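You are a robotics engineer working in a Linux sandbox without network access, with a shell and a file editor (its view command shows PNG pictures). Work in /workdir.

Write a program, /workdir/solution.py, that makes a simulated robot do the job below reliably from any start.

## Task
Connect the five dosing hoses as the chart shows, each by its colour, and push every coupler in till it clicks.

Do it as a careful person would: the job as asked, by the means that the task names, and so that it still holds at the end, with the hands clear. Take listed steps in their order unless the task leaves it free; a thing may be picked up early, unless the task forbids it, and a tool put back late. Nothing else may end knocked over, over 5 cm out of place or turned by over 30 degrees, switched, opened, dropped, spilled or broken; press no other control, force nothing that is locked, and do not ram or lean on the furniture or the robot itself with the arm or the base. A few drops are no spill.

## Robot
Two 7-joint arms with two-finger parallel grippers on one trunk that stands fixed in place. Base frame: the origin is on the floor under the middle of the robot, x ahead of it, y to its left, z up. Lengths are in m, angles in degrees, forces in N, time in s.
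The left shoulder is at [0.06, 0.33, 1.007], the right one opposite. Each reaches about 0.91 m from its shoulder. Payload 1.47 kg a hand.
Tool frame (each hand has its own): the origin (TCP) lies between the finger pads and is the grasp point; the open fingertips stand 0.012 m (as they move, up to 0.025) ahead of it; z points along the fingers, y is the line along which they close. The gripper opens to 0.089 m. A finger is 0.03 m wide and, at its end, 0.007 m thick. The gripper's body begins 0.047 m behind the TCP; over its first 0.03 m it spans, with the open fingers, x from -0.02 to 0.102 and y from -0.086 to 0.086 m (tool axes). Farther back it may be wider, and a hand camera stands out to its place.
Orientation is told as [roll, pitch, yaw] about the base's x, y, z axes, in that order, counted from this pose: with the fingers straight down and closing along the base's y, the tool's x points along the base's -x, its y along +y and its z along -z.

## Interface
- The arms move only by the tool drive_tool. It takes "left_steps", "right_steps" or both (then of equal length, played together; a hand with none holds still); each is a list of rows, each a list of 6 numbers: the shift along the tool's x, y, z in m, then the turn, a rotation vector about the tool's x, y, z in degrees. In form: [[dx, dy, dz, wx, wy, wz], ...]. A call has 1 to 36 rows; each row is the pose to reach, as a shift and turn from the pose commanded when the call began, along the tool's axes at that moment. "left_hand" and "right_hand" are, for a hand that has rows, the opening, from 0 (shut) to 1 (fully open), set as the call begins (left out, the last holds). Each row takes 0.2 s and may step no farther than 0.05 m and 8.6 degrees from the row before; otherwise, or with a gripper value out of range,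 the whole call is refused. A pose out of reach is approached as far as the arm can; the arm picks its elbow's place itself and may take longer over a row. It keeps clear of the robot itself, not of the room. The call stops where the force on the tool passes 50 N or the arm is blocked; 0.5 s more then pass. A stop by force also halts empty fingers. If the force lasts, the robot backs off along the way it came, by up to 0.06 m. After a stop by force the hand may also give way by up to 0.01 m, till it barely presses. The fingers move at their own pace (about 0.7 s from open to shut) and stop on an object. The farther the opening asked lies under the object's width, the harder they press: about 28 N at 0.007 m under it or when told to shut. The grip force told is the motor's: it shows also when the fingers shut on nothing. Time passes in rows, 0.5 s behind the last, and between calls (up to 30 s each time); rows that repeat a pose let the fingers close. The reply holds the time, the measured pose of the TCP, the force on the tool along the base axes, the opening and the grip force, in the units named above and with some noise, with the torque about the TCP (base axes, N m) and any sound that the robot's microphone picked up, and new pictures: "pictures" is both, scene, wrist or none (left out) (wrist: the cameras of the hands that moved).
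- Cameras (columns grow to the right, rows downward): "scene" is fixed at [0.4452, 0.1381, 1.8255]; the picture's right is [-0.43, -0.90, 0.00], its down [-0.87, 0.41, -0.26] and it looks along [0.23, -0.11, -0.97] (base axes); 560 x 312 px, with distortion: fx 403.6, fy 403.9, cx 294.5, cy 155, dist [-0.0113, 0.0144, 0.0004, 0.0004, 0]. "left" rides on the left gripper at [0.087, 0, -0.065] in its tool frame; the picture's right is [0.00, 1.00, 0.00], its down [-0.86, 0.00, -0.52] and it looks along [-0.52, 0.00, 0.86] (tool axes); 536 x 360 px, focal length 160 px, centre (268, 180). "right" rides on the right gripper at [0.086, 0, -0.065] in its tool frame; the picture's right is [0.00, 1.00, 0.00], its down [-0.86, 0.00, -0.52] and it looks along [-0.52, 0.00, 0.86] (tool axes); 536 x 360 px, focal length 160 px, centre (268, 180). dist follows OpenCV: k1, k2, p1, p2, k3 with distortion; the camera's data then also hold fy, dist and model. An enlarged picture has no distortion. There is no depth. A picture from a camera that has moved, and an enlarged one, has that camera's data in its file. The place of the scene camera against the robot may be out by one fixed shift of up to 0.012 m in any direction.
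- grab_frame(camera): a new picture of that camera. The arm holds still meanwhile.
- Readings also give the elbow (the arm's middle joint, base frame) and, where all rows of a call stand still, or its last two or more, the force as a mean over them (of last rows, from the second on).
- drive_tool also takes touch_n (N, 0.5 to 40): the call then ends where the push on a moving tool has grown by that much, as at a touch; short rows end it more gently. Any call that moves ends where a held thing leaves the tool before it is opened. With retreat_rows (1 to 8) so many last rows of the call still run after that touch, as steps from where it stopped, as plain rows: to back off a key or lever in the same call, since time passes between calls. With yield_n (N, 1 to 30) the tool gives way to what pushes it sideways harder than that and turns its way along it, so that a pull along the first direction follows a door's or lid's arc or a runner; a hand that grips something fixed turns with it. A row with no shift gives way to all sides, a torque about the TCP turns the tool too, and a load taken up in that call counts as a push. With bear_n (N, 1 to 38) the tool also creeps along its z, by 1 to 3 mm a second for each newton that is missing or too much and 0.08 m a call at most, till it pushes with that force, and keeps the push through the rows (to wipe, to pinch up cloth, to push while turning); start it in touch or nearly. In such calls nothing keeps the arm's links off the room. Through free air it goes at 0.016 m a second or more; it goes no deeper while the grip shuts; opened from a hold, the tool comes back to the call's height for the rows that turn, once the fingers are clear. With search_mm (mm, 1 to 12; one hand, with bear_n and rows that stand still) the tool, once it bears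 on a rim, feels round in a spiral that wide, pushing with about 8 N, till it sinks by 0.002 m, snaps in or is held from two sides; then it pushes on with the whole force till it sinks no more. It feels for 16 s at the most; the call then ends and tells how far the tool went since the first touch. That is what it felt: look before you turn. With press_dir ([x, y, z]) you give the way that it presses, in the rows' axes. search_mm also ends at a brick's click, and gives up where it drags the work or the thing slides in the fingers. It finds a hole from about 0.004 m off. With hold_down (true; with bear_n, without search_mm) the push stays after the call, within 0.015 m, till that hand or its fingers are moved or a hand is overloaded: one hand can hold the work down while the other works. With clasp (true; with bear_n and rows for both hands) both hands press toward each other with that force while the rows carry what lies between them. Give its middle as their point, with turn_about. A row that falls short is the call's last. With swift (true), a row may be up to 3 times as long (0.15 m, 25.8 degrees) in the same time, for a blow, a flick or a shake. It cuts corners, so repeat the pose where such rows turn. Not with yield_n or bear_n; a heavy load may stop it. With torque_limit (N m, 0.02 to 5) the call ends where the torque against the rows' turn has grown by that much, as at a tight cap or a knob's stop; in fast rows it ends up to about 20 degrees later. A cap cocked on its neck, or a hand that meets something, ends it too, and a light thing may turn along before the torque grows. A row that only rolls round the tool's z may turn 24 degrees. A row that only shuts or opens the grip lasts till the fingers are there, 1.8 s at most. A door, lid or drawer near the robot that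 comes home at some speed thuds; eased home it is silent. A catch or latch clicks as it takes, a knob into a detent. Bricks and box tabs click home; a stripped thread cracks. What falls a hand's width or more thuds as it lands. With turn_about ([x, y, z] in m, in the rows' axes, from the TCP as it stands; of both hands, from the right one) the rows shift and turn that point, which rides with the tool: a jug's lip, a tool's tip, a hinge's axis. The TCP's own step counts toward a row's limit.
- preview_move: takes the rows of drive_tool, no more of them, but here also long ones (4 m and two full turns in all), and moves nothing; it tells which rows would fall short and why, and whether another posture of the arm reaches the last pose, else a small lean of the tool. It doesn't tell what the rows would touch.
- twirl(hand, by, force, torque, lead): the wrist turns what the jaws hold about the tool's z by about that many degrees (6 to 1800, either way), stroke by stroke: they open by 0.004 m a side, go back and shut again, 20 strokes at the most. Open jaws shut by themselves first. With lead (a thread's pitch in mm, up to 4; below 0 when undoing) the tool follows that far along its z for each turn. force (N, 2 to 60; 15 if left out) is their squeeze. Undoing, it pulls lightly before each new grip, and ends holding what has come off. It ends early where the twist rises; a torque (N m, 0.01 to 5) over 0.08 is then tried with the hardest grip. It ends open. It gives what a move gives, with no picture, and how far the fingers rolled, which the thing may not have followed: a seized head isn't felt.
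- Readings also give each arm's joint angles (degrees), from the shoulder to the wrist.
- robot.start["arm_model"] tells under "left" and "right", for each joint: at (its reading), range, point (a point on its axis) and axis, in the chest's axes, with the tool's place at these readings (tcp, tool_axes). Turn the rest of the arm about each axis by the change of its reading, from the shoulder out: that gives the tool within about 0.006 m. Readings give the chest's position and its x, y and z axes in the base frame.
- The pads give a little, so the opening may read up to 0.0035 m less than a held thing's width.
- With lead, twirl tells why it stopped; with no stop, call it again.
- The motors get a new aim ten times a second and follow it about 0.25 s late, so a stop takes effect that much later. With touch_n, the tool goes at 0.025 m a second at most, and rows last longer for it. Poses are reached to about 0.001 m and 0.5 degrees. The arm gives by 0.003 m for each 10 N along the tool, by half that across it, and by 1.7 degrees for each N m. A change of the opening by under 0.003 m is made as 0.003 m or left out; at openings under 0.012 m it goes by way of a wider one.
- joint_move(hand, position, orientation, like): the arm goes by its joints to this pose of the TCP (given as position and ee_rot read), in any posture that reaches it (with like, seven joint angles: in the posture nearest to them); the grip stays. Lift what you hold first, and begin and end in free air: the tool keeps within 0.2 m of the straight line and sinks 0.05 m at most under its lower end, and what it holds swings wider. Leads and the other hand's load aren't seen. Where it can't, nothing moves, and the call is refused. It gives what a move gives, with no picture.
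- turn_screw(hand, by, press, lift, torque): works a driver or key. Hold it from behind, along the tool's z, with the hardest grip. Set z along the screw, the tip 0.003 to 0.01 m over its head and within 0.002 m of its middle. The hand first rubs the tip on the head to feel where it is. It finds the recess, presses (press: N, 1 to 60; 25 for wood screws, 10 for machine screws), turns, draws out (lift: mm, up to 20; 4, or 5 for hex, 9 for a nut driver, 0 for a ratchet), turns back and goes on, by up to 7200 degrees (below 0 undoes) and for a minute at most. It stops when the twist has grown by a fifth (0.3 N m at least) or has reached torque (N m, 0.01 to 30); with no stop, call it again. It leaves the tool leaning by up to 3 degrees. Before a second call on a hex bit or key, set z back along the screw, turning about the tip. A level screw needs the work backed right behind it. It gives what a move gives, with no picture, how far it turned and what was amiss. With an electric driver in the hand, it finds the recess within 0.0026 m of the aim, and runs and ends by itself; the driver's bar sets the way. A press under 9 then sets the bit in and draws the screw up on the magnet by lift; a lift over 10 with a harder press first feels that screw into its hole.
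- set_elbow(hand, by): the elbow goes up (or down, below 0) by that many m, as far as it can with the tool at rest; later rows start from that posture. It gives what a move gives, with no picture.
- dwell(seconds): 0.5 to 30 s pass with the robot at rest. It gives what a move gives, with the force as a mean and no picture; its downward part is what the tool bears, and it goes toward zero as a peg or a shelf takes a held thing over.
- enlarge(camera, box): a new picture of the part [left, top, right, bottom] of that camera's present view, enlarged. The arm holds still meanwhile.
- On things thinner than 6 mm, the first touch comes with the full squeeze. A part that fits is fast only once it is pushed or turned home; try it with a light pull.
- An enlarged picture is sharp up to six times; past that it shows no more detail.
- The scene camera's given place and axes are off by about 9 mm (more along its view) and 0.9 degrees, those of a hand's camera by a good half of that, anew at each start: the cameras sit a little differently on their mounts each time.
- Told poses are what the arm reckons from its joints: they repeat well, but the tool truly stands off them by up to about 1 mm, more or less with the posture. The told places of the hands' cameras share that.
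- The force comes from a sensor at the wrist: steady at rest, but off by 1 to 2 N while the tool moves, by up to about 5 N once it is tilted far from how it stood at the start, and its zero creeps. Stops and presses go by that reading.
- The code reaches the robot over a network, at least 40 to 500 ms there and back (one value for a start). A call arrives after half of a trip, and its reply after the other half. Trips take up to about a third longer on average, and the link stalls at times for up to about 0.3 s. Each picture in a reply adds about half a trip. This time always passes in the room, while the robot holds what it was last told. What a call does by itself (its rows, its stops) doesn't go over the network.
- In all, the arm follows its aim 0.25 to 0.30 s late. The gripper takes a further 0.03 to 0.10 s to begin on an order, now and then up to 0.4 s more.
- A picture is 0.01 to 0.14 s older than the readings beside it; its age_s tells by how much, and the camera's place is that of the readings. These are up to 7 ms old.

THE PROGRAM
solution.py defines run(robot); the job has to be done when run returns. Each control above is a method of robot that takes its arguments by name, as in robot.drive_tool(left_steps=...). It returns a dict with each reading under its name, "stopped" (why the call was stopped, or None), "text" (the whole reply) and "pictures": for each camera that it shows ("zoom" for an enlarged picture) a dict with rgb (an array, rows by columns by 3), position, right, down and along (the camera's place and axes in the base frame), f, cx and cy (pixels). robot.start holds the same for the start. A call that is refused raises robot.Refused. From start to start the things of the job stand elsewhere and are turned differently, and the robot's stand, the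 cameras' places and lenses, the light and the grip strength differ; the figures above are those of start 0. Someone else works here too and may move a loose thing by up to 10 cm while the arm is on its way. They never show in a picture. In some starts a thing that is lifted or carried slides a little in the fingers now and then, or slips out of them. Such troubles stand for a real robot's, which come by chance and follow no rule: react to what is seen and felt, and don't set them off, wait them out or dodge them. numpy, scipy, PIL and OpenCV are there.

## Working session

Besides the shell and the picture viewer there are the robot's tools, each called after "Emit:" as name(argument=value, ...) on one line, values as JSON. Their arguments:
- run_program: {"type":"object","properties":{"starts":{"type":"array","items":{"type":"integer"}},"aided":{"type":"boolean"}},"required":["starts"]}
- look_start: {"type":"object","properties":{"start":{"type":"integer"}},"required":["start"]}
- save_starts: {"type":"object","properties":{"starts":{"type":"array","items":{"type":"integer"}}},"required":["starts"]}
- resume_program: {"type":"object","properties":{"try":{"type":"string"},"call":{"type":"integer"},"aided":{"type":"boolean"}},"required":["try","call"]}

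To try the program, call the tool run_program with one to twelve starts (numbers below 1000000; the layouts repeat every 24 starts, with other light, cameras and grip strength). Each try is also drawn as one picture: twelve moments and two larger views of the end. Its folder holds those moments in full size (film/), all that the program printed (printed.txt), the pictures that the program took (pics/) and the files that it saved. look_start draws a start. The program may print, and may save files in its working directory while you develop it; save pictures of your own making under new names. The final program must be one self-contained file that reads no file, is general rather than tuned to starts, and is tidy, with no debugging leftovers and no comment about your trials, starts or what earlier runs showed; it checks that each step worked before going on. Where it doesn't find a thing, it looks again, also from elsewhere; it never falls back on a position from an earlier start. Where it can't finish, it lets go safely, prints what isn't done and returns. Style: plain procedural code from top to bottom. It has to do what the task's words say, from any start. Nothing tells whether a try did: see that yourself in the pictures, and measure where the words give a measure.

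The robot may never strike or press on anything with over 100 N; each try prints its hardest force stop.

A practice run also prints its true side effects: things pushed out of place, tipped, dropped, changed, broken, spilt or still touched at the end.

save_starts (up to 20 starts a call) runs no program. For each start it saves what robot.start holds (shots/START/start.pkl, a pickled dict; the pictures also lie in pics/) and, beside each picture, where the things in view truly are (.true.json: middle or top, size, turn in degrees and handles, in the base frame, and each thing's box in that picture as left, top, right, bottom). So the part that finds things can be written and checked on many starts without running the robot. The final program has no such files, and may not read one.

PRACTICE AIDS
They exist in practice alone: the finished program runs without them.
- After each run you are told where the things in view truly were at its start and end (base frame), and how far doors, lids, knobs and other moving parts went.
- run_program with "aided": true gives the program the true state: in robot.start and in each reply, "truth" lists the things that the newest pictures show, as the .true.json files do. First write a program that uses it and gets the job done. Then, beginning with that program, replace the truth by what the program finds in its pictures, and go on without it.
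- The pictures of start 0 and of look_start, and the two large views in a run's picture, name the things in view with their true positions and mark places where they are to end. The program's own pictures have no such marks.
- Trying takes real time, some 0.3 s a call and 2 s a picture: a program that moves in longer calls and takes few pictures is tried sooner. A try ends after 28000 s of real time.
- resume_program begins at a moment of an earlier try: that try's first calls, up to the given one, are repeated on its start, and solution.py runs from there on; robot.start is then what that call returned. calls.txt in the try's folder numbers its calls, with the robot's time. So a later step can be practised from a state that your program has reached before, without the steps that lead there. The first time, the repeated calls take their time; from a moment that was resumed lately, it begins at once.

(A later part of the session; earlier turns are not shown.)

```bash
cd /workdir && cat src/a_head.py src/b_move.py
```

```text
"""Connects the five dosing hoses as the chart shows and pushes every coupler home."""
from functools import lru_cache

import cv2
import numpy as np
from scipy import ndimage
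from scipy.optimize import least_squares
from scipy.spatial.transform import Rotation as Rot

X, Y, Z = np.eye(3)
SIDE = {'left': 1, 'right': -1}
TOOL_DOWN = np.diag([-1.0, 1.0, -1.0])
HUES = {'yellow': (41, 72), 'blue': (211, 236), 'red': (-18, 11), 'purple': (252, 292), 'green': (115, 162)}

# A coupler, along its axis from its middle toward the nose: hose, ferrule, coloured hexagon, nose.
FERRULE_END, BODY_BACK, BODY_FRONT, NOSE_END = -0.027, -0.019, 0.013, 0.027
FLAT_RADIUS, CORNER_RADIUS = 0.008, 0.00924
HEXAGON = [(BODY_BACK, 0.0055), (-0.0149, CORNER_RADIUS), (0.0115, CORNER_RADIUS), (BODY_FRONT, 0.0078)]
ROUND_RIMS = [(FERRULE_END, 0.003), (FERRULE_END, 0.0042), (BODY_BACK, 0.0048), (BODY_FRONT, 0.0036), (0.0261, 0.0031)]
PROFILE = np.array(ROUND_RIMS[:3] + HEXAGON + ROUND_RIMS[3:4] + [(0.025, 0.0036), (NOSE_END, 0.002), (NOSE_END, 0)])

# The fixed sockets from left to right (pump, injector block, water point), measured from the foot of the
# water point, and the solid parts of the dosing station as boxes in the same measure.
FIXED_SOCKETS = np.array([[-0.004, y, 0.0703] for y in (0.541, 0.469, 0.381, 0.309)]
                         + [[0.0, y, 0.0453] for y in (0.193, 0.140, 0.087)] + [[0.0, 0.0, 0.0703]])
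TABLE = np.array([[-0.2, -0.07, -0.08], [0.45, 0.925, 0.0]])
LAYING_RANGE = TABLE[:, 1] + [0.04, -0.07]
FIXTURES = np.array([
    [[-0.040, 0.265, 0.0], [0.106, 0.585, 0.070]],    # pump
    [[0.035, 0.305, 0.0], [0.106, 0.545, 0.095]],     # its rotors
    [[-0.035, 0.060, 0.0], [0.025, 0.220, 0.045]],    # injector block
    [[0.025, 0.085, 0.0], [0.090, 0.195, 0.035]],     # its pipes
    [[-0.017, -0.012, 0.0], [0.017, 0.012, 0.070]],   # water point
    [[-0.012, -0.017, 0.0], [0.012, 0.017, 0.070]],
    [[0.130, -0.070, 0.0], [0.450, 0.600, 0.400]],    # room for the chart's stand
    [[-0.250, 0.930, -0.5], [0.450, 1.500, 0.190]],   # the machine beside the table
])
CAN_HUES = [(41, 72), (190, 214)]   # the yellow can has socket 0, the blue can socket 1
CAN_HEIGHT = 0.156
CAN_BOXES = np.array([
    [[-0.034, -0.058, -0.156], [0.125, 0.058, -0.020]],   # a can, measured from its socket
    [[-0.024, -0.024, -0.030], [0.024, 0.024, 0.000]],    # its cap
    [[0.030, -0.025, -0.030], [0.125, 0.025, 0.012]],     # its handle
])
PLUGGED_BOX = np.array([[-0.009, -0.009, 0.0], [0.009, 0.009, 0.055]])

# Places to look from: back, aside and up from the point looked at, and the pitch of the tool.
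FRONT_VIEWS = (0.17, -0.07, 0.10, 26), (0.11, 0.07, 0.16, 22)
TOP_VIEWS = (0.13, -0.07, 0.16, 22), (0.02, 0.04, 0.22, 20)
BOW_VIEWS = (0.2, 0.08, 0.06, 76), (0.16, -0.08, 0.18, 48), (0.07, 0.05, 0.26, 28)

FINGER_END = 0.025
PICK_GAP, RELEASE_GAP, FULL_GAP = 0.023, 0.03, 0.089
GRIP_OFFSET = 0.009   # the middle of a held coupler lies this far ahead of the middle of the pads
ANY_LEAN = {lean: abs(lean) / 30 for lean in range(-30, 41, 10)}   # leans of the fingers, and what each costs

# What is known so far: the robot's latest readings, the cameras' offsets, sockets, hoses.
S = {}


# ---------------------------------------------------------------- geometry

def unit(v):
    v = np.asarray(v, float)
    return v / np.linalg.norm(v, axis=-1, keepdims=True)


def lattice(xs, ys, zs):
    return np.reshape(np.meshgrid(xs, ys, zs), (3, -1)).T


def turn(axis, degrees):
    return Rot.from_rotvec(np.multiply.outer(np.radians(degrees), axis)).as_matrix()


def angle_between(a, b):
    return np.degrees(np.arccos(np.clip(np.sum(unit(a) * unit(b), -1), -1, 1)))


def tool_frame(roll, pitch, yaw):
    return Rot.from_euler('xyz', [roll, pitch, yaw], degrees=True).as_matrix() @ TOOL_DOWN


def grip_frame(axis, side, lean):
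    """Tool axes for a coupler with this axis, taken from that side, the fingers leaning to its nose."""
    side = unit(side - np.dot(side, axis) * axis)
    cos, sin = np.cos(np.radians(lean)), np.sin(np.radians(lean))
    x, z = -axis * cos - side * sin, axis * sin - side * cos
    return np.column_stack([x, np.cross(z, x), z])


def holding_frame(held, axis, ahead):
    """Tool axes that give a held coupler this axis, with the fingers pointing about that way."""
    def triad(first, second):
        second = unit(second - np.dot(second, first) * first)
        return np.column_stack([first, second, np.cross(first, second)])
    return triad(axis, ahead) @ triad(held['axis'], Z).T


def between(start, end, share):
    """The pose that share of the way from one pose to another."""
    swing = Rot.from_matrix(start[1].T @ end[1]).as_rotvec()
    return start[0] + share * (end[0] - start[0]), start[1] @ Rot.from_rotvec(share * swing).as_matrix()


def swing_between(a, b):
    return np.degrees(Rot.from_matrix(a.T @ b).magnitude())


# ---------------------------------------------------------------- the arms

def forward(hand, joints):
    """TCP places, tool axes, joint points and joint axes for rows of joint angles."""
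    model = S['arm_model'][hand]
    change = np.radians(np.atleast_2d(joints) - model['at'])
    rot, shift = np.tile(np.eye(3), (len(change), 1, 1)), np.tile(S['chest'], (len(change), 1))
    points, axes = [], []
    for point, axis, angle in zip(np.array(model['point']), unit(model['axis']), change.T[:, :, None, None]):
        points.append(rot @ point + shift)
        axes.append(rot @ axis)
        skew = np.cross(np.eye(3), axis)
        rot = rot @ (np.eye(3) + np.sin(angle) * skew + (1 - np.cos(angle)) * skew @ skew)
        shift = points[-1] - rot @ point
    return rot @ model['tcp'] + shift, rot @ np.transpose(model['tool_axes']), np.stack(points, 1), np.stack(axes, 1)


def joint_limits(hand):
    low, high = np.transpose(S['arm_model'][hand]['range']) + [[4], [-4]]
    return np.maximum(low, [-120, -90, -80, 25, -85, -180, -180]), np.minimum(high, [120, 110, 80, 168, 85, 180, 180])


def inverse(hand, places, frames):
    """Joint angles (elbow up, forearm little rolled) for tool poses, and their strain: inf where out of reach."""
    places, frames = np.reshape(places, (-1, 3)), np.reshape(frames, (-1, 3, 3))
    count = len(places)
    places, frames = np.tile(places, (2, 1)), np.tile(frames, (2, 1, 1))
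    joints = np.repeat([[0.0, 20, 0, 100, 0, 55, 0], [0.0, 30, 0, 115, 0, -35, 0]], count, 0)
    low, high = joint_limits(hand)
    for left in np.linspace(1, 0, 40):
        place, frame, points, axes = forward(hand, joints)
        miss = np.hstack([places - place, 0.3 * Rot.from_matrix(frames @ frame.transpose(0, 2, 1)).as_rotvec()])
        slope = np.concatenate([np.cross(axes, place[:, None] - points), 0.3 * axes], 2)
        pull = (np.array([0, 0, 1, 0, 0.6, 0, 0]) * (0.08 * left ** 3 + 1e-4)) ** 2
        push = np.einsum('nij,nj->ni', slope, miss) - pull * np.radians(joints)
        slope[((joints <= low) & (push < 0)) | ((joints >= high) & (push > 0))] = 0
        push = np.einsum('nij,nj->ni', slope, miss) - pull * np.radians(joints)
        stiffness = slope @ slope.transpose(0, 2, 1) + np.diag(pull + 1e-4 * (left + 0.02))
        step = np.degrees(np.linalg.solve(stiffness, push[..., None])[..., 0])
        joints = np.clip(joints + step / np.maximum(1, np.abs(step).max(1, keepdims=True) / 25), low, high)
    strain = (joints[:, 2] / 60) ** 2 + (joints[:, 4] / 80) ** 2
    strain += (np.clip(1 - np.minimum(joints - low, high - joints) / 15, 0, 1) ** 2).sum(1)
    strain[np.linalg.norm(miss, axis=1) > 0.001] = np.inf
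    best = strain.reshape(2, count).argmin(0) * count + np.arange(count)
    return joints[best], strain[best]


def note(reply):
    S['now'].update(reply)
    return reply


def tool_pose(hand):
    return np.array(S['now'][hand + '_position'], float), tool_frame(*S['now'][hand + '_ee_rot'])


@lru_cache
def hand_spheres(gap):
    """Spheres (x, y, z, radius) in the tool frame along the edges of fingers, linkage, body and camera."""
    half = gap / 2
    finger = [[0.015, half, FINGER_END, 0], [0.015, half + 0.007, FINGER_END, 0], [0.015, half + 0.007, 0.016, 0],
              [0.015, half + 0.013, 0.014, 0], [0.015, half + 0.016, -0.022, 0.001],
              [0.019, 0.053 + 0.86 * min(half, 0.03), -0.045, 0.002], [0.022, 0.052, -0.065, 0.004],
              [0.04, 0.052, -0.15, 0.006]]
    edges = [np.multiply(finger, [x, y, 1, 1]) for x in (-1, 0, 1) for y in (-1, 1)]
    edges += [[[x, -0.052, -0.048, 0.003], [x, 0.052, -0.048, 0.003]] for x in (-0.022, 0.022)]
    edges += [[[-0.057, y, -0.086, 0.005], [-0.057, y, -0.122, 0.005]] for y in (-0.03, 0, 0.03)]
    edges += [[[0.04, 0, -0.1, 0.012], [0.094, 0, -0.083, 0.024]], [[0, 0, -0.16, 0.052], [0, 0, -0.27, 0.052]]]
    spheres = []
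    for edge in edges:
        for a, b in zip(np.array(edge[:-1]), np.array(edge[1:])):
            spheres += list(np.linspace(a, b, 2 + int(np.linalg.norm(b - a) / (0.012 + 3 * a[3]))))
    return np.unique(np.round(spheres, 5), axis=0)


def fixture_boxes():
    boxes = list(S['foot'] + FIXTURES)
    for socket in S['sockets'][:2]:
        boxes += list(socket + CAN_BOXES) if np.isfinite(socket).all() else []
    return boxes


def box_distance(points, boxes):
    """How far points lie from the nearest box; below zero inside one."""
    nearest = np.full(np.shape(points)[:-1], np.inf)
    for low, high in boxes:
        out = np.maximum(low - points, points - high)
        nearest = np.minimum(nearest, np.linalg.norm(np.maximum(out, 0), axis=-1) + np.minimum(out.max(-1), 0))
    return nearest


def clearance(points, radii):
    """For each row of spheres, the room to the table and the room to the things on it."""
    things = fixture_boxes() + [S['sockets'][i] + PLUGGED_BOX for i in S['plugged']]
    return ((box_distance(points, [S['foot'] + TABLE]) - radii).min(-1), (box_distance(points, things) - radii).min(-1))


def hand_clearance(places, frames, gap, held=None):
    spheres = hand_spheres(gap)
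    if held:
        spheres = np.vstack([spheres, [*held['centre'] + (NOSE_END - 0.004) * held['axis'], 0.004]])
    points = np.reshape(places, (-1, 1, 3)) + spheres[:, :3] @ np.reshape(frames, (-1, 3, 3)).transpose(0, 2, 1)
    return clearance(points, spheres[:, 3])


def headroom(places, frames):
    """How high the open hand stands over the table behind its fingers, where it could sweep loose hoses along."""
    spheres = hand_spheres(RELEASE_GAP)
    spheres = spheres[spheres[:, 2] < -0.015]
    return (places[:, 2:] + frames[:, 2] @ spheres[:, :3].T - spheres[:, 3]).min(1) - S['foot'][2]


def forearm_clearance(hand, joints):
    points, axes = forward(hand, joints)[2:]
    wrist = points[:, 5:6] + axes[:, 5:6] * [[-0.03], [0.03]]
    return np.min(clearance(np.hstack([wrist, np.linspace(points[:, 5], points[:, 3], 5, axis=1)]), 0.052), 0)


def arm_clearance(hand, joints, gap):
    if 'foot' not in S:
        return np.ones(len(joints))
    places, frames = forward(hand, joints)[:2]
    return np.min([*hand_clearance(places, frames, gap, S['held'].get(hand)), forearm_clearance(hand, joints)], 0)


def glide(hand, place, frame=None, gap=None, stride=0.04, **options):
    """A straight move of the tool; returns the reply."""
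    start, axes = tool_pose(hand)
    swing = np.zeros(3) if frame is None else Rot.from_matrix(axes.T @ frame).as_rotvec(degrees=True)
    step = np.r_[axes.T @ (place - start), swing]
    count = int(min(35, 1 + max(np.linalg.norm(step[:3]) / stride, np.linalg.norm(swing) / 7)))
    rows = [(step * (i + 1) / count).tolist() for i in range(count)]
    if gap is not None:
        options[hand + '_hand'] = gap / FULL_GAP
    options[hand + '_steps'] = rows if 'touch_n' in options else rows + rows[-1:]
    reply = note(S['robot'].drive_tool(**options))
    if reply['stopped'] and 'touch_n' not in options:
        raise RuntimeError('the %s hand met something: %s' % (hand, reply['stopped']))
    return reply


def set_gap(hand, gap):
    note(S['robot'].drive_tool(**{hand + '_steps': [[0.0] * 6] * 2, hand + '_hand': gap / FULL_GAP}))
    return S['now'][hand + '_finger_gap']


def shifted(hand, joints, place):
    """The posture with the TCP moved to a place by shoulder and elbow alone."""
    joints, free = np.array(joints, float), [0, 1, 3]
    for _ in range(8):
        (now,), _, (points,), (axes,) = forward(hand, joints)
        slope = np.cross(axes, now - points)[free]
        joints[free] += np.degrees(np.linalg.solve(slope @ slope.T + 1e-3 * np.eye(3), slope @ (place - now)))
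    return np.clip(joints, *joint_limits(hand))


def hop(hand, goal, pose=None, stray=0.12, splits=3):
    """Goes to a posture, in as many hops as it takes to stay clear and near the straight line.

    The wrist is bent far back by a straight move, since a move by the joints may swing the elbow round for that."""
    gap = S['now'][hand + '_finger_gap']
    path = np.linspace(S['now'][hand + '_joint angles'], goal, 15)
    places, frames = forward(hand, path)[:2]
    bow = np.linalg.norm(places[:, None] - np.linspace(places[0], places[-1], 60), axis=2).min(1).max()
    level = places[:, 2].min() > min(places[0, 2], places[-1, 2]) - min(0.03, stray / 2)
    room = arm_clearance(hand, path, gap)
    clear = bow < stray and level and room.min() > min(0.025, room[0] - 0.004, room[-1] - 0.004)
    bent, straight = goal[5] < -55, path[0, 5] < -15 and bow < 0.02
    if (clear and (straight or not bent)) or not splits:
        if room.min() < min(0.001, room[0] - 0.003, room[-1] - 0.003):
            raise RuntimeError('no clear way for the %s arm' % hand)
        place, frame = pose or (places[-1], frames[-1])
        if bent and straight:
            return glide(hand, place, frame, stride=0.015)
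        angles = Rot.from_matrix(frame @ TOOL_DOWN).as_euler('xyz', degrees=True)
        try:
            reply = note(S['robot'].joint_move(hand=hand, position=place.tolist(), orientation=angles.tolist(),
                                               like=goal.tolist()))
        except S['robot'].Refused:
            if not splits:
                return glide(hand, place, frame)
        else:
            if reply['stopped']:
                raise RuntimeError('the %s arm met something: %s' % (hand, reply['stopped']))
            return reply
    halfway = (places[0] + places[-1]) / 2
    middles = [shifted(hand, path[7], halfway + k * np.array([-0.006, 0, 0.012])) for k in range(8)]
    rooms = np.minimum(arm_clearance(hand, middles, gap), min(0.04, max(room[0], room[-1])))
    hop(hand, middles[rooms.argmax()], None, stray, splits - 1)
    return hop(hand, goal, pose, stray, splits - 1)


def travel(hand, place, frame, stray=0.12):
    (goal,), (strain,) = inverse(hand, place, frame)
    if not np.isfinite(strain):
        raise RuntimeError('the %s arm does not reach %s' % (hand, np.round(place, 2)))
    hop(hand, goal, (np.array(place, float), frame), stray)


def facing(hand, place, pitch):
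    """Tool axes that point straight away from the shoulder, raised by an angle from straight down, camera on top."""
    away = place - S['chest'] - S['arm_model'][hand]['point'][0]
    return tool_frame(0, pitch, 180 + np.degrees(np.arctan2(away[1], away[0])))


def park(hand):
    place = np.array([0.38, SIDE[hand] * 0.52, 1.06])
    if np.linalg.norm(tool_pose(hand)[0] - place) > 0.02:
        travel(hand, place, facing(hand, place, 15))


def use(hand):
    """Gets the other arm out of this one's way."""
    park('left' if hand == 'right' else 'right')
```

```bash
cd /workdir && cat src/d_task.py; cat dev/hook.py; cat dev/show.sh; ls runs | tail -30
```

```text
# ---------------------------------------------------------------- looking round

def survey_station():
    """Each hand looks at the sockets from several sides, till the row is found and its camera is checked against it."""
    pictures = []
    for hand in ('right', 'left'):
        use(hand)
        side = SIDE[hand]
        middle = S['foot'][1] + 0.57 if hand == 'left' else -0.2
        for shift in (0.0, 0.1, -0.1, None):
            if shift is None:
                raise RuntimeError('the sockets of the dosing station were not found')
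            for x, y, z, pitch, roll in ((0.62, -0.06, 1.0, 0, -95), (0.62, -0.02, 1.0, 0, 85),
                                         (0.66, -0.03, 1.02, 25, 0), (0.6, -0.06, 0.96, 72, 0)):
                place = np.array([x, middle + side * (y + shift), z])
                travel(hand, place, facing(hand, place, pitch) @ turn(Z, -side * roll))
                pictures.append(wide_picture(hand, corrected=False))
            if locate_station(pictures):
                break
        if hand == 'right':
            survey_chart()
    return [remounted(picture, S['mount'][picture['hand']]) for picture in pictures]


def survey_chart():
    for y, back in ((0.32, 0.13), (0.42, 0.15), (0.2, 0.15), (0.32, 0.2)):
        place = S['foot'] + [-back, y, 0.24]
        travel('right', place, facing('right', place, 72))
        picture = wide_picture('right')
        for pixel, width in chart_headings(picture):
            zoom = max(1, 0.8 * picture['rgb'].shape[1] / width)
            S['chart'] = read_chart(close_picture('right', picture['position'] + rays(picture, pixel), zoom))
            if S['chart']:
                return
    raise RuntimeError('the chart could not be read')


def survey_cans(indices):
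    """Finds the sockets of these cans, each in two pictures that agree; returns the pictures."""
    use('left')
    pictures, seen = [], {index: [] for index in indices}
    for x, y in ((-0.1, 0.74), (-0.17, 0.72), (-0.12, 0.62), (-0.12, 0.84), (-0.21, 0.8), (-0.06, 0.7), (-0.06, 0.82)):
        place = S['foot'] + [x, y, 0.30]
        travel('left', place, facing('left', place, 25))
        pictures.append(wide_picture('left'))
        for index in list(seen):
            spot = can_socket(pictures[-1], index)
            if spot is None:
                continue
            seen[index].append(spot)
            alike = [other for other in seen[index] if np.linalg.norm(spot - other) < 0.004]
            if len(alike) > 1:
                S['sockets'][index] = np.mean(alike, 0)
                del seen[index]
        if not seen:
            return pictures
    raise RuntimeError('the socket of a can was not found')


def lying_ends(pictures, colour):
    """The places of the couplers of a hose that lies on the table, from left to right."""
    level = S['foot'][2] + FLAT_RADIUS
    lying = coupler_spots(pictures, colour, lambda point: could_be_loose(point) and abs(point[2] - level) < 0.008)
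    ends = lying[:1] + [spot for spot in lying if np.linalg.norm(spot - lying[0]) > 0.15][:1]
    return sorted(ends, key=lambda spot: -spot[1])


def survey_hoses(pictures):
    """Notes for each socket roughly where the coupler lies that belongs there, and the length of each hose."""
    for colour, pair in S['chart'].items():
        ends = lying_ends(pictures, colour)
        for y in (0.75, 0.4, 0.05):
            if len(ends) < 2:
                point = S['foot'] + [-0.07, y, 0.02]
                pictures = pictures + look_at(handier(point), point, TOP_VIEWS)[0]
                ends = lying_ends(pictures, colour)
        S['length'][colour] = np.linalg.norm(ends[0] - ends[1]) - 0.046 if len(ends) == 2 else 0.3
        ends = ends or S['sockets'][pair] * [1, 1, 0] + [-0.1, 0, S['foot'][2]]
        S['guess'].update(zip(pair, (ends[0], ends[-1])))


def handier(*points):
    """The hand that has less far to reach."""
    def reach(hand):
        return np.linalg.norm(np.subtract(points, S['chest'] + S['arm_model'][hand]['point'][0]), axis=1).max()
    return min(SIDE, key=reach)


def vantage(hand, point, back, aside, up, pitch):
    """Takes the hand to a clear place in front of a point, from where its camera looks down at it."""
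    start = np.array([min(point[0] - back, S['foot'][0] - 0.07), point[1] + aside, max(point[2], S['foot'][2]) + up])
    places = start + np.outer(np.arange(12), 0.02 * Z)
    frames = np.array([facing(hand, place, pitch) for place in places])
    good = (inverse(hand, places, frames)[1] < 0.6) & (np.min(hand_clearance(places, frames, PICK_GAP), 0) > 0.04)
    travel(hand, places[good.argmax()], frames[good.argmax()])


def look_at(hand, point, views):
    """Wide and enlarged pictures of a place from several sides."""
    use(hand)
    wide, close = [], []
    for view in views:
        vantage(hand, point, *view)
        wide.append(wide_picture(hand))
        close.append(close_picture(hand, point, 3.5))
    return wide, close


def find_coupler(hand, colour, guess):
    """Looks for a loose coupler near a guess, then along the table; returns its pose and the wide pictures of it."""
    stations = [S['foot'] + [-0.07, y, 0.02] for y in np.arange(0.03, 0.9, 0.2)]
    stations.sort(key=lambda station: abs(station[1] - guess[1]))
    looks, aims, finds = [(hand, guess, FRONT_VIEWS), (hand, guess, TOP_VIEWS)], [guess], []
    while (looks or stations and not finds) and not any(sure > 1.35 for sure, _, _ in finds):
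        hand, point, views = looks.pop(0) if looks else (handier(stations[0]), stations.pop(0), TOP_VIEWS)
        wide, close = look_at(hand, point, views)
        for spot in sorted(coupler_spots(wide, colour, could_be_loose), key=lambda p: np.linalg.norm(p - point))[:8]:
            near = np.linalg.norm(spot - point) < 0.08 and all(in_view(picture, spot, 60) for picture in close)
            coupler = measure_coupler(close, colour, spot) if near else outline_fits(wide, colour, spot)[0]
            if near and certainty(coupler) > 1.2 and could_be_loose(coupler['centre']):
                finds.append((certainty(coupler), settled(coupler), wide))
                if certainty(coupler) > 1.35:
                    break
            if coupler['match'] > 0.55 and len(aims) < 6 and np.linalg.norm(spot - aims, axis=1).min() > 0.03:
                aims.append(spot)
                hand = hand if abs(spot[1] - point[1]) < 0.15 else handier(spot)
                looks[:0] = [(hand, spot, FRONT_VIEWS), (hand, spot, TOP_VIEWS)]
                break
    if not finds:
        raise RuntimeError('no loose %s coupler was found' % colour)
    return max(finds, key=lambda find: find[0])[1:]


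def locate_end(colour, index):
    """The pose of the coupler for a socket, which may stand in it already, and wide pictures of it."""
    guess, socket = S['guess'][index], S['sockets'][index]
    if np.linalg.norm(guess - socket - BODY_FRONT * Z) < 0.004:
        wide, close = look_at(handier(socket), guess, FRONT_VIEWS)
        coupler = fit_edges(close, colour, placed(guess, axes_along(-Z)), np.eye(3), [0.0008] * 3, [1] * 3)
        if certainty(coupler) > 1.15:
            return coupler, wide
    return find_coupler(handier(guess, socket), colour, guess)


def settled(coupler):
    """A coupler that is seen to lie on the table lies level, and on a flat of its hexagon at the lowest."""
    centre, lowest = coupler['centre'], S['foot'][2] + FLAT_RADIUS
    if abs(coupler['axis'][2]) > 0.1 or centre[2] > lowest + 0.002:
        return coupler
    levelling = Rot.align_vectors([unit(coupler['axis'] * [1, 1, 0])], [coupler['axis']])[0].as_matrix()
    return dict(coupler, **placed(np.r_[centre[:2], max(centre[2], lowest)], levelling @ coupler['axes']))


def seen_seated(pictures, index):
    """Whether the pictures show the coupler standing in its socket; a can may have been moved with it."""
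    def in_socket(point):
        offset = point - S['sockets'][index] - BODY_FRONT * Z
        return np.linalg.norm(offset[:2]) < (0.12 if index < len(CAN_HUES) else 0.007) and -0.006 < offset[2] < 0.012
    return bool(coupler_spots(pictures, S['plugged'][index], in_socket))


def strike_off(index):
    """Counts a plugged coupler as loose again."""
    del S['plugged'][index]
    S['guess'][index] = S['sockets'][index] + BODY_FRONT * Z


def inspect_sockets():
    """Looks at every plugged socket again and strikes off those whose coupler is not there.

    A coupler hardly shows against a can of its own colour, so there the socket must be seen to be empty."""
    pictures = []
    for index in sorted(S['plugged'], reverse=True):
        socket = S['sockets'][index]
        for views in ((0.19, -0.06, 0.03, 45), (0.17, 0.06, 0.06, 35)), FRONT_VIEWS:
            if not seen_seated(pictures, index):
                pictures = look_at(handier(socket), socket, views)[0]
        empty = index >= len(CAN_HUES) or any(can_socket(picture, index) is not None for picture in pictures)
        if empty and not seen_seated(pictures, index):
            strike_off(index)


# ======== development hooks
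import pickle, time, traceback, builtins
np.set_printoptions(precision=4, suppress=True, linewidth=220)
LOG = open('log.txt', 'w')
DATA = []
def log(*a):
    builtins.print('%6.1f' % S.get('now', {}).get('clock', 0), *a, file=LOG); LOG.flush()
def slim(p):
    return {k: v for k, v in p.items() if k != 'hsv'}
class Spy:
    def __init__(s, r): s.r = r; s.start = r.start; s.Refused = r.Refused; s.n = 0
    def __getattr__(s, name):
        def call(**kw):
            s.n += 1
            if S['now']['clock'] > LIMIT: raise KeyboardInterrupt
            try: r = getattr(s.r, name)(**kw)
            except s.r.Refused as e:
                log('#%d' % s.n, name, 'REFUSED', e); raise
            if r.get('truth'): S['truth'] = r['truth']
            if name in ('grab_frame', 'enlarge'): log('#%d' % s.n, name, kw.get('box', '')); return r
            h = kw.get('hand') or ('left' if 'left_steps' in kw else 'right')
            opt = {k: (round(v, 2) if isinstance(v, float) else v) for k, v in kw.items() if k in ('touch_n', 'bear_n', 'search_mm', 'left_hand', 'right_hand')}
            ex = [l[:90] for l in r['text'].split('\n') if l.startswith('heard') or 'first touch' in l]
            dq = '' if 'like' not in kw else 'dq %d' % np.abs(np.array(kw['like']) - r[h + '_joint angles']).max()
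            log('#%d' % s.n, name[:5], h[0], opt or '', r[h + '_position'], np.round(r[h + '_joint angles']).astype(int), dq, 'F', r[h + '_ft_force'], 'gap', r[h + '_finger_gap'], (r['stopped'] or '')[:100], ex or '')
            return r
        return call
def true_couplers(colour):
    T = S.get('truth') or []
    ends = [np.array(c) for t in T if t['name'] == colour + ' dosing hose' for c in t.get('corners', [])]
    out = []
    for t in T:
        if t['name'] == colour + ' coupler':
            c = np.array(t['centre']); e = [x for x in ends if abs(np.linalg.norm(x - c) - 0.023) < 0.002]
            out.append(dict(centre=c, tilt=t.get('tilt'), axis=unit(c - e[0]) if e else None))
    return out
def keep(kind, **kw):
    DATA.append(dump(dict(kind=kind, clock=S['now']['clock'], truth=S.get('truth'), state={k: S.get(k) for k in ('foot', 'mount')} | dict(sockets=S['sockets'].copy(), plugged=dict(S['plugged'])), **kw)))
def dump(item):
    def pack(v):
            return {k: (cv2.imencode('.jpg', x, [1, 97])[1] if k == 'rgb' else pack(x)) for k, x in v.items() if k not in ('hsv', 'truth_')}
        if isinstance(v, (list, tuple)): return [pack(x) for x in v]
        return v
    return pack(item)
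SHOTS = []
def draw(picture, fit, label):
    view = patch(picture, fit['centre'], 260, 0.0003)
    im = view['rgb'][:, :, ::-1].copy()
    pts, _ = visible_marks(view, fit['centre'], fit['axes'])
    for p in project(view, fit['centre'] + pts @ fit['axes'].T): cv2.circle(im, tuple(np.round(p * 8).astype(int).tolist()), 4, (255, 0, 255), -1, shift=3)
    cv2.putText(im, '%s e%.0f m%.2f' % (label, fit.get('edges', 0), fit['match']), (3, 14), 0, 0.5, (0, 255, 255))
    return im
def vs_truth(colour, c):
    T = true_couplers(colour)
    if not T: return ''
    t = min(T, key=lambda t: np.linalg.norm(t['centre'] - c['centre']))
    return 'err %s tilt %.0f/%s' % (np.round((c['centre'] - t['centre']) * 1000, 1), angle_between(c['axis'], -Z), t['tilt'])
def wrap(name, after=None, before=None):
    f = globals()[name]
    def g(*a, **k):
        if before: before(*a, **k)
        r = f(*a, **k)
        if after: after(r, *a, **k)
        return r
    globals()[name] = g
def _measured(r, pictures, colour, centre):
    log('  measure', colour, r['centre'], r['axis'].round(2), 'edges %.0f match %.2f' % (r['edges'], r['match']), vs_truth(colour, r))
    for p in pictures: SHOTS.append(draw(p, r, '#%d m' % S['robot'].n))
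def _refit(r, pictures, colour, coupler, trust, shifts, turns):
    if turns[0] != 1: return
    log('  refit moved', np.round((r['centre'] - coupler['centre']) * 1000, 1), 'turned %.1f' % angle_between(r['axis'], coupler['axis']), 'edges %.0f match %.2f' % (r['edges'], r['match']), vs_truth(colour, r))
    SHOTS.append(draw(pictures[0], r, '#%d r' % S['robot'].n))
def _held(r, picture, colour, coupler, frame):
    hand = picture['hand']; h = seen_from(tool_pose(hand), r)
    keep('held', picture=picture, colour=colour, prior=coupler, fit=r, pose=tool_pose(hand))
    log('  held', h['centre'], 'lean %.1f' % (90 - angle_between(Z, h['axis'])), 'moved', np.round(frame.T @ (r['centre'] - coupler['centre']) * 1000, 1), 'short %.4f' % fingers_short(h), 'edges %.0f match %.2f' % (r['edges'], r['match']), vs_truth(colour, r))
    SHOTS.append(draw(picture, r, '#%d h' % S['robot'].n))
wrap('measure_coupler', _measured)
wrap('fit_edges', _refit)
wrap('fit_held', _held)
wrap('coupler_spots', lambda r, p, c, w: log('  spots', c, len(r), np.round(r[:4], 3).tolist()) if w is could_be_loose else None)
wrap('seen_seated', lambda r, p, i: log('  seated', i, r) if p else None)
wrap('look_at', lambda r, hand, point, views: keep('look', wide=r[0], close=r[1], guess=point, colour=S.get('colour')) if KEEP else None)
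wrap('plugging_leans', lambda r, hand, c, s: log('  leans', hand, {k: round(float(v), 2) for k, v in r.items()}) if r else None)
wrap('plan_grip', lambda r, hand, c, p, col, leans: log('  grip', hand, c['centre'].round(3), 'cost %.2f' % r['cost'], *(['depth %.3f' % r['depth'], 'lean %.0f' % (90 - angle_between(r['frame'][:, 2], c['axis'])), 'z', r['frame'][:, 2].round(2)] if 'depth' in r else [])))
wrap('sight_socket', lambda r, hand, i: log('  socket', i, r, None if r is None else np.round(1000 * (r - S['sockets'][i]), 1)))
wrap('connect_end', before=lambda c: S.update(colour=c) or log('=== END', c, sorted(S['plugged']), [S['guess'][i].round(3).tolist() for i in S['chart'][c]]))
wrap('set_nose', lambda r, hand, s: log('  nose', np.round(1000 * (held_coupler(hand)['centre'] + NOSE_END * held_coupler(hand)['axis'] - s), 1), 'tilt %.1f' % angle_between(held_coupler(hand)['axis'], -Z)) or S.update(sock=s))
wrap('push', lambda r, hand, f, s: log('  push', f, r, np.round(1000 * (held_coupler(hand)['centre'] + NOSE_END * held_coupler(hand)['axis'] - S.get('sock', 0)), 1), S['now'][hand + '_moment']))
wrap('find_hole', lambda r, hand, s, w: log('  hole', np.round(1000 * (held_coupler(hand)['centre'] + NOSE_END * held_coupler(hand)['axis'] - s), 1)))
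wrap('holds', lambda r, hand, f: log('  holds', f, r))
def print(*a):
    builtins.print(' '.join(map(str, a))[:70]); log('!!!', *a)
wrap('put_down', lambda r, *a, **k: log('  put down at', S['guess'][a[2]]), lambda *a: log('  putting down', traceback.format_exc().split('\n')[-2]))
wrap('survey_hoses', lambda r, p: log('survey', S['foot'], S['sockets'][:2].ravel(), S['mount'], S['length'], S['chart']))
wrap('hose_places', lambda r, p, c, s: log('  hose places', len(r), [q['centre'].round(3).tolist() for q in r]))
wrap('draw_out', lambda r, c, i: log('  drawn out', S['guess'][i]), lambda c, i: log('=== DRAW', c, i))
KEEP = True
LIMIT = 1500
_run = run
def run(robot):
    try: _run(Spy(robot))
    except KeyboardInterrupt: builtins.print('TIME LIMIT')
    except Exception:
        log(traceback.format_exc()); builtins.print(traceback.format_exc()[-200:])
    for k in range(0, len(SHOTS), 30):
        ims = SHOTS[k:k + 30]; ims += [np.zeros_like(ims[0])] * (-len(ims) % 6)
        cv2.imwrite('fits%d.png' % (k // 30), np.vstack([np.hstack(ims[i:i + 6]) for i in range(0, len(ims), 6)]))
    pickle.dump(DATA, open('data.pkl', 'wb'))
#!/bin/bash
# show.sh run from to
awk -v a=$2 -v b=$3 '$1+0>=a && $1+0<=b' /workdir/runs/$1/log.txt | grep -v "grab_frame\|enlarge\|let go" | sed -e 's/stopped in row [0-9]* ([a-z]* hand)://' -e 's/the force on the tool changed by as much as was asked.*/TOUCH/' -e 's/it sank and bears again, or is held from two sides[^[]*/SANK /' -e 's/  */ /g' | cut -c1-190
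024_start80
024_start81
024_start82
024_start86
024_start87
024_start90
024_start92
025_start75
026_start82
027_start4
028_start82
029_start82
030_start82
031_start75
032_start10
032_start17
032_start22
032_start3
032_start4
032_start8
033_start17
034_start17
035_start0
035_start1
035_start11
035_start2
035_start5
035_start6
035_start7
035_start9
```

```bash
cd /workdir && grep '!!!\|=== END\|=== DRAW' runs/035_start2/log.txt | cut -c1-170 | tail -40; tail -30 runs/035_start2/log.txt | cut -c1-200
```

```text
  40.8 === END blue [] [[0.601, 0.246, 0.75], [0.6, -0.277, 0.749]]
  72.6 !!! blue the coupler did not come up with the fingers
  72.6 === END blue [] [[0.601, 0.249, 0.748], [0.6, -0.277, 0.749]]
 107.5 === END yellow [] [[0.621, 0.387, 0.751], [0.631, -0.076, 0.75]]
 153.3 !!! yellow test drop
 156.8 === END green [] [[0.646, -0.17, 0.75], [0.634, -0.461, 0.749]]
 198.7 !!! green test drop
 200.9 === END purple [] [[0.577, 0.373, 0.751], [0.56, 0.033, 0.751]]
 244.5 !!! purple test drop
 247.1 === END red [] [[0.572, -0.051, 0.75], [0.567, -0.47, 0.751]]
 292.7 !!! red test drop
 295.0 === END purple [] [[0.577, 0.373, 0.751], [0.725, -0.327, 0.748]]
 346.4 !!! purple test drop
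 348.9 === END blue [] [[0.584, 0.27, 0.748], [0.6, -0.277, 0.749]]
 394.3 !!! blue test drop
 398.4 === END green [] [[0.646, -0.17, 0.75], [0.724, -0.467, 0.748]]
 446.4 !!! green test drop
 448.5 === END green [] [[0.646, -0.17, 0.75], [0.654, -0.496, 0.76]]
 494.2 !!! green test drop
 496.2 === END blue [] [[0.559, 0.291, 0.76], [0.6, -0.277, 0.749]]
 542.6 !!! blue test drop
 544.7 === END blue [] [[0.559, 0.291, 0.76], [0.721, -0.086, 0.748]]
 587.2 !!! blue test drop
 591.4 === END yellow [] [[0.609, 0.359, 0.748], [0.631, -0.076, 0.75]]
 638.8 !!! yellow test drop
 636.1 #469 drive l {'left_hand': 0.34} [0.6365, 0.3896, 0.7799] [-17  29  11 129   3  -8 -12]  F [0.5, 0.3, 1.1] gap 0.0299  
 637.4 #470 drive l  [0.6162, 0.3906, 0.8191] [-20  20  14 134   3  -4 -12]  F [0.4, 0.2, 1.1] gap 0.0299  
 638.8   put down at [0.6393 0.3889 0.7602]
 638.8 !!! yellow test drop
 638.8 Traceback (most recent call last):
  File "solution.py", line 1579, in run
    try: _run(Spy(robot))
         ~~~~^^^^^^^^^^^^
  File "solution.py", line 1614, in _run
    for h in SIDE: park(h)
                   ~~~~^^^
  File "solution.py", line 318, in park
    travel(hand, place, facing(hand, place, 15))
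    ~~~~~~^^^^^^^^^^^^^^^^^^^^^^^^^^^^^^^^^^^^^^
  File "solution.py", line 306, in travel
    hop(hand, goal, (np.array(place, float), frame), stray)
    ~~~^^^^^^^^^^^^^^^^^^^^^^^^^^^^^^^^^^^^^^^^^^^^^^^^^^^^
  File "solution.py", line 298, in hop
    hop(hand, middles[rooms.argmax()], None, stray, splits - 1)
    ~~~^^^^^^^^^^^^^^^^^^^^^^^^^^^^^^^^^^^^^^^^^^^^^^^^^^^^^^^^
  File "solution.py", line 298, in hop
    hop(hand, middles[rooms.argmax()], None, stray, splits - 1)
    ~~~^^^^^^^^^^^^^^^^^^^^^^^^^^^^^^^^^^^^^^^^^^^^^^^^^^^^^^^^
  File "solution.py", line 298, in hop
    hop(hand, middles[rooms.argmax()], None, stray, splits - 1)
    ~~~^^^^^^^^^^^^^^^^^^^^^^^^^^^^^^^^^^^^^^^^^^^^^^^^^^^^^^^^
  File "solution.py", line 280, in hop
    raise RuntimeError('no clear way for the %s arm' % hand)
RuntimeError: no clear way for the left arm
```

```bash
cd /workdir && cat dev/drop2.py; grep '!!!\|=== END\|=== DRAW' runs/035_start0/log.txt | cut -c1-170 | head -70
```

```text
import random as _random
def set_nose(hand, socket):
    rng, held = S['rng'], S['held'][hand]
    where = 'stop'
    if rng.random() < 0.5:
        where = 'socket'
        frame, tip = plug_frame(hand, socket, held)[0], held['centre'] + NOSE_END * held['axis']
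        glide(hand, socket - frame @ tip + [-0.005, 0, 0.012], frame, stride=0.02)
    set_gap(hand, 0.026)
    S['event'] = where, set_gap(hand, 0), round(float(socket[1] - S['foot'][1]), 2)
    raise RuntimeError('test drop')
def print(*a): log('!!!', *a)
def _run(robot):
    begin(robot)
    pictures = survey_station()
    survey_hoses(pictures + survey_cans(range(len(CAN_HUES))))
    rng = S['rng'] = _random.Random(int(1e5 * abs(S['mount']['left'][0])))
    gone = set()
    for k in range(14):
        colour = rng.choice([c for c in ['green', 'green', 'purple', 'purple', 'red', 'blue', 'yellow'] if c not in gone])
        S['B'], S['event'] = rng.random() < 0.5, None
        for _ in range(2):
            try: connect_end(colour)
            except (RuntimeError, robot.Refused) as e: log('!!!', colour, e)
            if S['event']: break
        for h in SIDE: park(h)
        robot.grab_frame(camera='scene')
        T = [np.round(t['centre'], 3).tolist() for t in true_couplers(colour)]
        log('EVENT', 'B' if S['B'] else 'A', colour, S['event'], T)
        if len(T) < 2 or min(t[2] for t in T) < 0.5: gone.add(colour)
        if len(gone) > 2 or S['now']['clock'] > 900: break
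KEEP = False
  60.1 === END green [] [[0.663, -0.118, 0.751], [0.641, -0.414, 0.748]]
 123.9 !!! green test drop
 126.6 === END red [] [[0.579, 0.013, 0.75], [0.596, -0.41, 0.75]]
 186.3 !!! red test drop
 188.8 === END yellow [] [[0.628, 0.435, 0.749], [0.662, -0.028, 0.75]]
 259.6 !!! yellow test drop
 263.9 === END yellow [] [[0.645, 0.44, 0.748], [0.662, -0.028, 0.75]]
 335.8 !!! yellow test drop
 343.2 === END purple [] [[0.578, 0.437, 0.749], [0.565, 0.095, 0.75]]
 404.3 !!! purple test drop
 407.2 === END blue [] [[0.602, 0.321, 0.75], [0.609, -0.2, 0.75]]
 474.9 !!! blue test drop
 479.1 === END red [] [[0.635, 0.194, 0.748], [0.596, -0.41, 0.75]]
 510.1 !!! red the fingers have no room at the red coupler
 510.1 === END red [] [[0.635, 0.194, 0.748], [0.679, -0.2, 0.749]]
 564.8 === END purple [] [[0.578, 0.437, 0.749], [0.68, -0.215, 0.748]]
 571.6 !!! purple the fingers have no room at the purple coupler
 571.6 === END purple [] [[0.578, 0.437, 0.749], [0.678, -0.265, 0.749]]
 638.4 === END red [] [[0.64, 0.374, 0.748], [0.693, -0.049, 0.749]]
 664.5 !!! red the fingers met something beside it
 664.5 === END red [] [[0.64, 0.374, 0.748], [0.67, -0.052, 0.749]]
 671.2 !!! red the fingers have no room at the red coupler
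 679.6 === END purple [] [[0.585, 0.22, 0.748], [0.673, -0.113, 0.749]]
 711.1 !!! purple the fingers met something beside it
 711.1 === END purple [] [[0.585, 0.22, 0.748], [0.668, -0.12, 0.748]]
 744.3 !!! purple the fingers met something beside it
 749.8 === END red [] [[0.64, 0.374, 0.748], [0.679, -0.051, 0.748]]
 757.4 !!! red the fingers have no room at the red coupler
 757.4 === END red [] [[0.64, 0.374, 0.748], [0.679, -0.051, 0.748]]
 806.3 === END red [] [[0.645, 0.44, 0.748], [0.686, 0.016, 0.748]]
 813.9 !!! red the fingers have no room at the red coupler
 813.9 === END red [] [[0.645, 0.44, 0.748], [0.679, 0.014, 0.748]]
 872.1 === END red [] [[0.645, 0.44, 0.748], [0.678, 0.016, 0.748]]
 879.9 !!! red the fingers have no room at the red coupler
 879.9 === END red [] [[0.645, 0.44, 0.748], [0.679, 0.015, 0.748]]
```

```bash
cd /workdir && cat dev/lib.py | head -80; grep -n "survey" runs/035_start2/log.txt | cut -c1-400; tail -60 runs/035_start2/log.txt | head -42 | grep -v grab_frame | cut -c1-200; ls shots | head -40
```

```text
for _f in ('a_head','b_move','c_see','d_task','e_act','f_run'):
    import os
    if os.path.exists(f'/workdir/src/{_f}.py'): exec(compile(open(f'/workdir/src/{_f}.py').read(),f'/workdir/src/{_f}.py','exec'))
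import pickle,time,json,glob,sys
np.set_printoptions(precision=4,suppress=True,linewidth=200)
def truth0(st):
    T={}
    for f in glob.glob(f'/workdir/shots/{st%24}/pics/*.true.json'):
        for t in json.load(open(f))['things']: T[(t['name'],tuple(t.get('centre',[])))]=t
    return list(T.values())
def loadpic(path,cast=None):
    d=json.load(open(path+'.json')); d={k:(np.array(v) if isinstance(v,list) else v) for k,v in d.items()}
    d['rgb']=cv2.imread(path+'.png')[:,:,::-1].copy(); d['cast']=colour_cast(d['rgb']) if cast is None else cast; return d
def draw(view,fit,s=2):
    im=cv2.resize(view['rgb'][:,:,::-1],None,fx=s,fy=s,interpolation=cv2.INTER_CUBIC)
    cs,_=cv2.findContours(cv2.resize(view['mask'].astype(np.uint8),None,fx=s,fy=s,interpolation=0),cv2.RETR_LIST,cv2.CHAIN_APPROX_NONE)
    cv2.drawContours(im,cs,-1,(255,255,255),1)
    for part,c in ((BODY,(255,0,255)),(FERRULE,(255,255,0)),(NOSE,(0,160,255))):
        p=((project(view,fit['centre']+part@fit['axes'].T)+0.5)*s-0.5)
        cv2.polylines(im,[cv2.convexHull(np.round(p*8).astype(np.int32))],True,c,1,shift=3)
    cv2.putText(im,'%.2f'%likeness(view,fit['centre'],fit['axes']),(3,14),0,0.5,(0,255,255))
    return im
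def grid(ims,cols,out):
    ims=list(ims)
    while len(ims)%cols: ims.append(np.zeros_like(ims[0]))
    cv2.imwrite(out,np.vstack([np.hstack(ims[i:i+cols]) for i in range(0,len(ims),cols)]))
def loaddata(run):
    def un(v):
        if isinstance(v,dict): return {k:(cv2.imdecode(x,1) if k=='rgb' else un(x)) for k,x in v.items()}
        if isinstance(v,list): return [un(x) for x in v]
        return v
    return un(pickle.load(open(f'/workdir/runs/{run}/data.pkl','rb')))
def restore(d):
    S.clear(); S.update(d['state'])
28:  40.8 survey [ 0.7293 -0.4661  0.74  ] [0.7244 0.3383 0.896  0.7832 0.2102 0.896 ] {'left': array([ 0.0015,  0.0002, -0.0046, -0.003 , -0.0026,  0.0046]), 'right': array([ 0.0013,  0.0004, -0.0044, -0.0099,  0.0047,  0.0056])} {'yellow': np.float64(0.41638449790387416), 'blue': np.float64(0.47735472400008955), 'red': np.float64(0.3730507971643258), 'purple': np.float64(0.29387934251954334), 'g
 599.2 #444 drive l {'left_hand': 0.26} [0.4995, 0.4288, 1.0082] [-12 -20  -1 138   0  40   0]  F [0.7, 0.2, 1.1] gap 0.0229  
 602.0 #445 joint l  [0.5166, 0.4134, 0.9843] [ -6 -13  -3 132  -7  44 -36] dq 1 F [0.7, 0.6, 1.1] gap 0.0229  
 603.5 #446 joint l  [0.604, 0.3985, 0.8175] [ -3  27   0 107 -13  49 -72] dq 2 F [0.7, 0.8, 0.8] gap 0.0229  
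 605.9 #447 enlarge [176, 128, 354, 248]
 605.9   refit moved [-0.4 -0.3 -0. ] turned 0.1 edges 31 match 0.90 err [-0.7 -0.8 -0. ] tilt 90/90
 605.9 #448 drive l  [0.6027, 0.4038, 0.7883] [ -4  29  -1 108 -14  44 -72]  F [0.8, 0.2, 0.8] gap 0.0229  
 607.1 #449 drive l {'touch_n': 3} [0.602, 0.4079, 0.7672] [ -4  32  -1 108 -14  42 -72]  F [0.7, 0.3, 1.1] gap 0.0229 stopped in row 8 (left hand): the force on the tool changed by as much as was ask
 609.7 #450 drive l {'left_hand': 0.0} [0.6021, 0.4069, 0.7675] [ -4  32  -1 108 -14  42 -72]  F [0.8, 0.5, 0.9] gap 0.0185  
 610.9 #451 drive l {'touch_n': 20} [0.6016, 0.4069, 0.7972] [ -5  28   0 108 -13  46 -73]  F [0.4, 0.8, 0.5] gap 0.0185  
 613.1 #452 enlarge [199, 179, 333, 269]
 613.1   held [-0.0084  0.0006  0.0214] lean 10.1 moved [0.8 0.6 0.1] short 0.0059 edges 27 match 0.77 err [-0.6 -0.7 -0.5] tilt 89/90
 613.1 #453 joint l  [0.5926, 0.3428, 0.8813] [  2   6  -4 136 -17  10 -44] dq 3 F [0.8, 0.6, 1.3] gap 0.0185  
 615.6 #454 joint_move REFUSED it found no way there; nothing moved
 615.6 #455 joint l  [0.5884, 0.3117, 0.9229] [  3   1  -4 146 -16  -8 -32] dq 4 F [1.0, 0.8, 1.8] gap 0.0185  
 617.0 #456 joint l  [0.5842, 0.2771, 0.964] [  3  -1  -5 150 -24 -26 -13] dq 4 F [0.3, -0.2, 1.3] gap 0.0185  
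 618.1 #457 joint l  [0.6184, 0.2767, 0.9595] [  6  14  -3 147  -7 -51 -12] dq 0 F [0.6, 0.2, 1.7] gap 0.0185  
 619.5 #458 drive l  [0.653, 0.2773, 0.955] [ 11  34  -1 135  12 -76 -11]  F [0.3, -0.2, 1.7] gap 0.0185  
 620.9 #459 enlarge [121, 149, 335, 293]
 620.9   socket 0 [0.7242 0.3383 0.8962] [0.2 0.1 0.2]
 620.9 #460 enlarge [200, 179, 334, 269]
 620.9   held [-0.0095  0.0007  0.0213] lean 9.3 moved [-1.1  0.1 -0.1] short 0.0070 edges 29 match 0.59 err [-0.4 -1.2  0.1] tilt 11/11
 620.9 #461 drive l  [0.7005, 0.3387, 0.9481] [  0  34  -2 128  -2 -63   2]  F [0.4, 0.0, 1.5] gap 0.0185  
 624.1 #462 drive l {'left_hand': 0.29} [0.7002, 0.339, 0.9474] [  0  35  -2 128  -2 -63   2]  F [0.4, 0.0, 1.6] gap 0.0265  
 625.3 #463 drive l {'left_hand': 0.0} [0.7003, 0.3389, 0.9481] [  0  34  -2 128  -2 -63   2]  F [0.5, 0.0, 2.0] gap 0.0164  
 626.5 #464 drive l {'left_hand': 0.0} [0.7003, 0.3389, 0.948] [  0  34  -2 128  -2 -63   2]  F [0.6, -0.1, 2.1] gap 0.0164  
 627.5   putting down RuntimeError: test drop
 627.5 #465 drive l  [0.63, 0.3389, 0.9672] [  0  24  -2 144  -2 -69   1]  F [0.5, -0.3, 1.6] gap 0.0164  
 630.0 #466 joint l  [0.6086, 0.3638, 0.9383] [ -8   9   5 149   0 -36  -5] dq 0 F [0.6, 0.0, 1.3] gap 0.0164  
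 631.5 #467 joint l  [0.6364, 0.3888, 0.8132] [-18  24  12 130   3  -4 -12] dq 1 F [-0.1, 0.6, 1.0] gap 0.0164  
 632.9 #468 drive l {'touch_n': 3} [0.6365, 0.3896, 0.7801] [-17  29  11 129   3  -8 -12]  F [0.2, 0.4, 1.4] gap 0.0161 stopped in row 12 (left hand): the force on the tool changed by as much as was a
 636.1 #469 drive l {'left_hand': 0.34} [0.6365, 0.3896, 0.7799] [-17  29  11 129   3  -8 -12]  F [0.5, 0.3, 1.1] gap 0.0299  
 637.4 #470 drive l  [0.6162, 0.3906, 0.8191] [-20  20  14 134   3  -4 -12]  F [0.4, 0.2, 1.1] gap 0.0299  
 638.8   put down at [0.6393 0.3889 0.7602]
 638.8 !!! yellow test drop
 638.8 Traceback (most recent call last):
  File "solution.py", line 1579, in run
    try: _run(Spy(robot))
         ~~~~^^^^^^^^^^^^
  File "solution.py", line 1614, in _run
    for h in SIDE: park(h)
                   ~~~~^^^
  File "solution.py", line 318, in park
0
1
10
11
12
13
14
15
16
17
18
19
2
20
21
22
23
3
4
5
6
7
8
9
```

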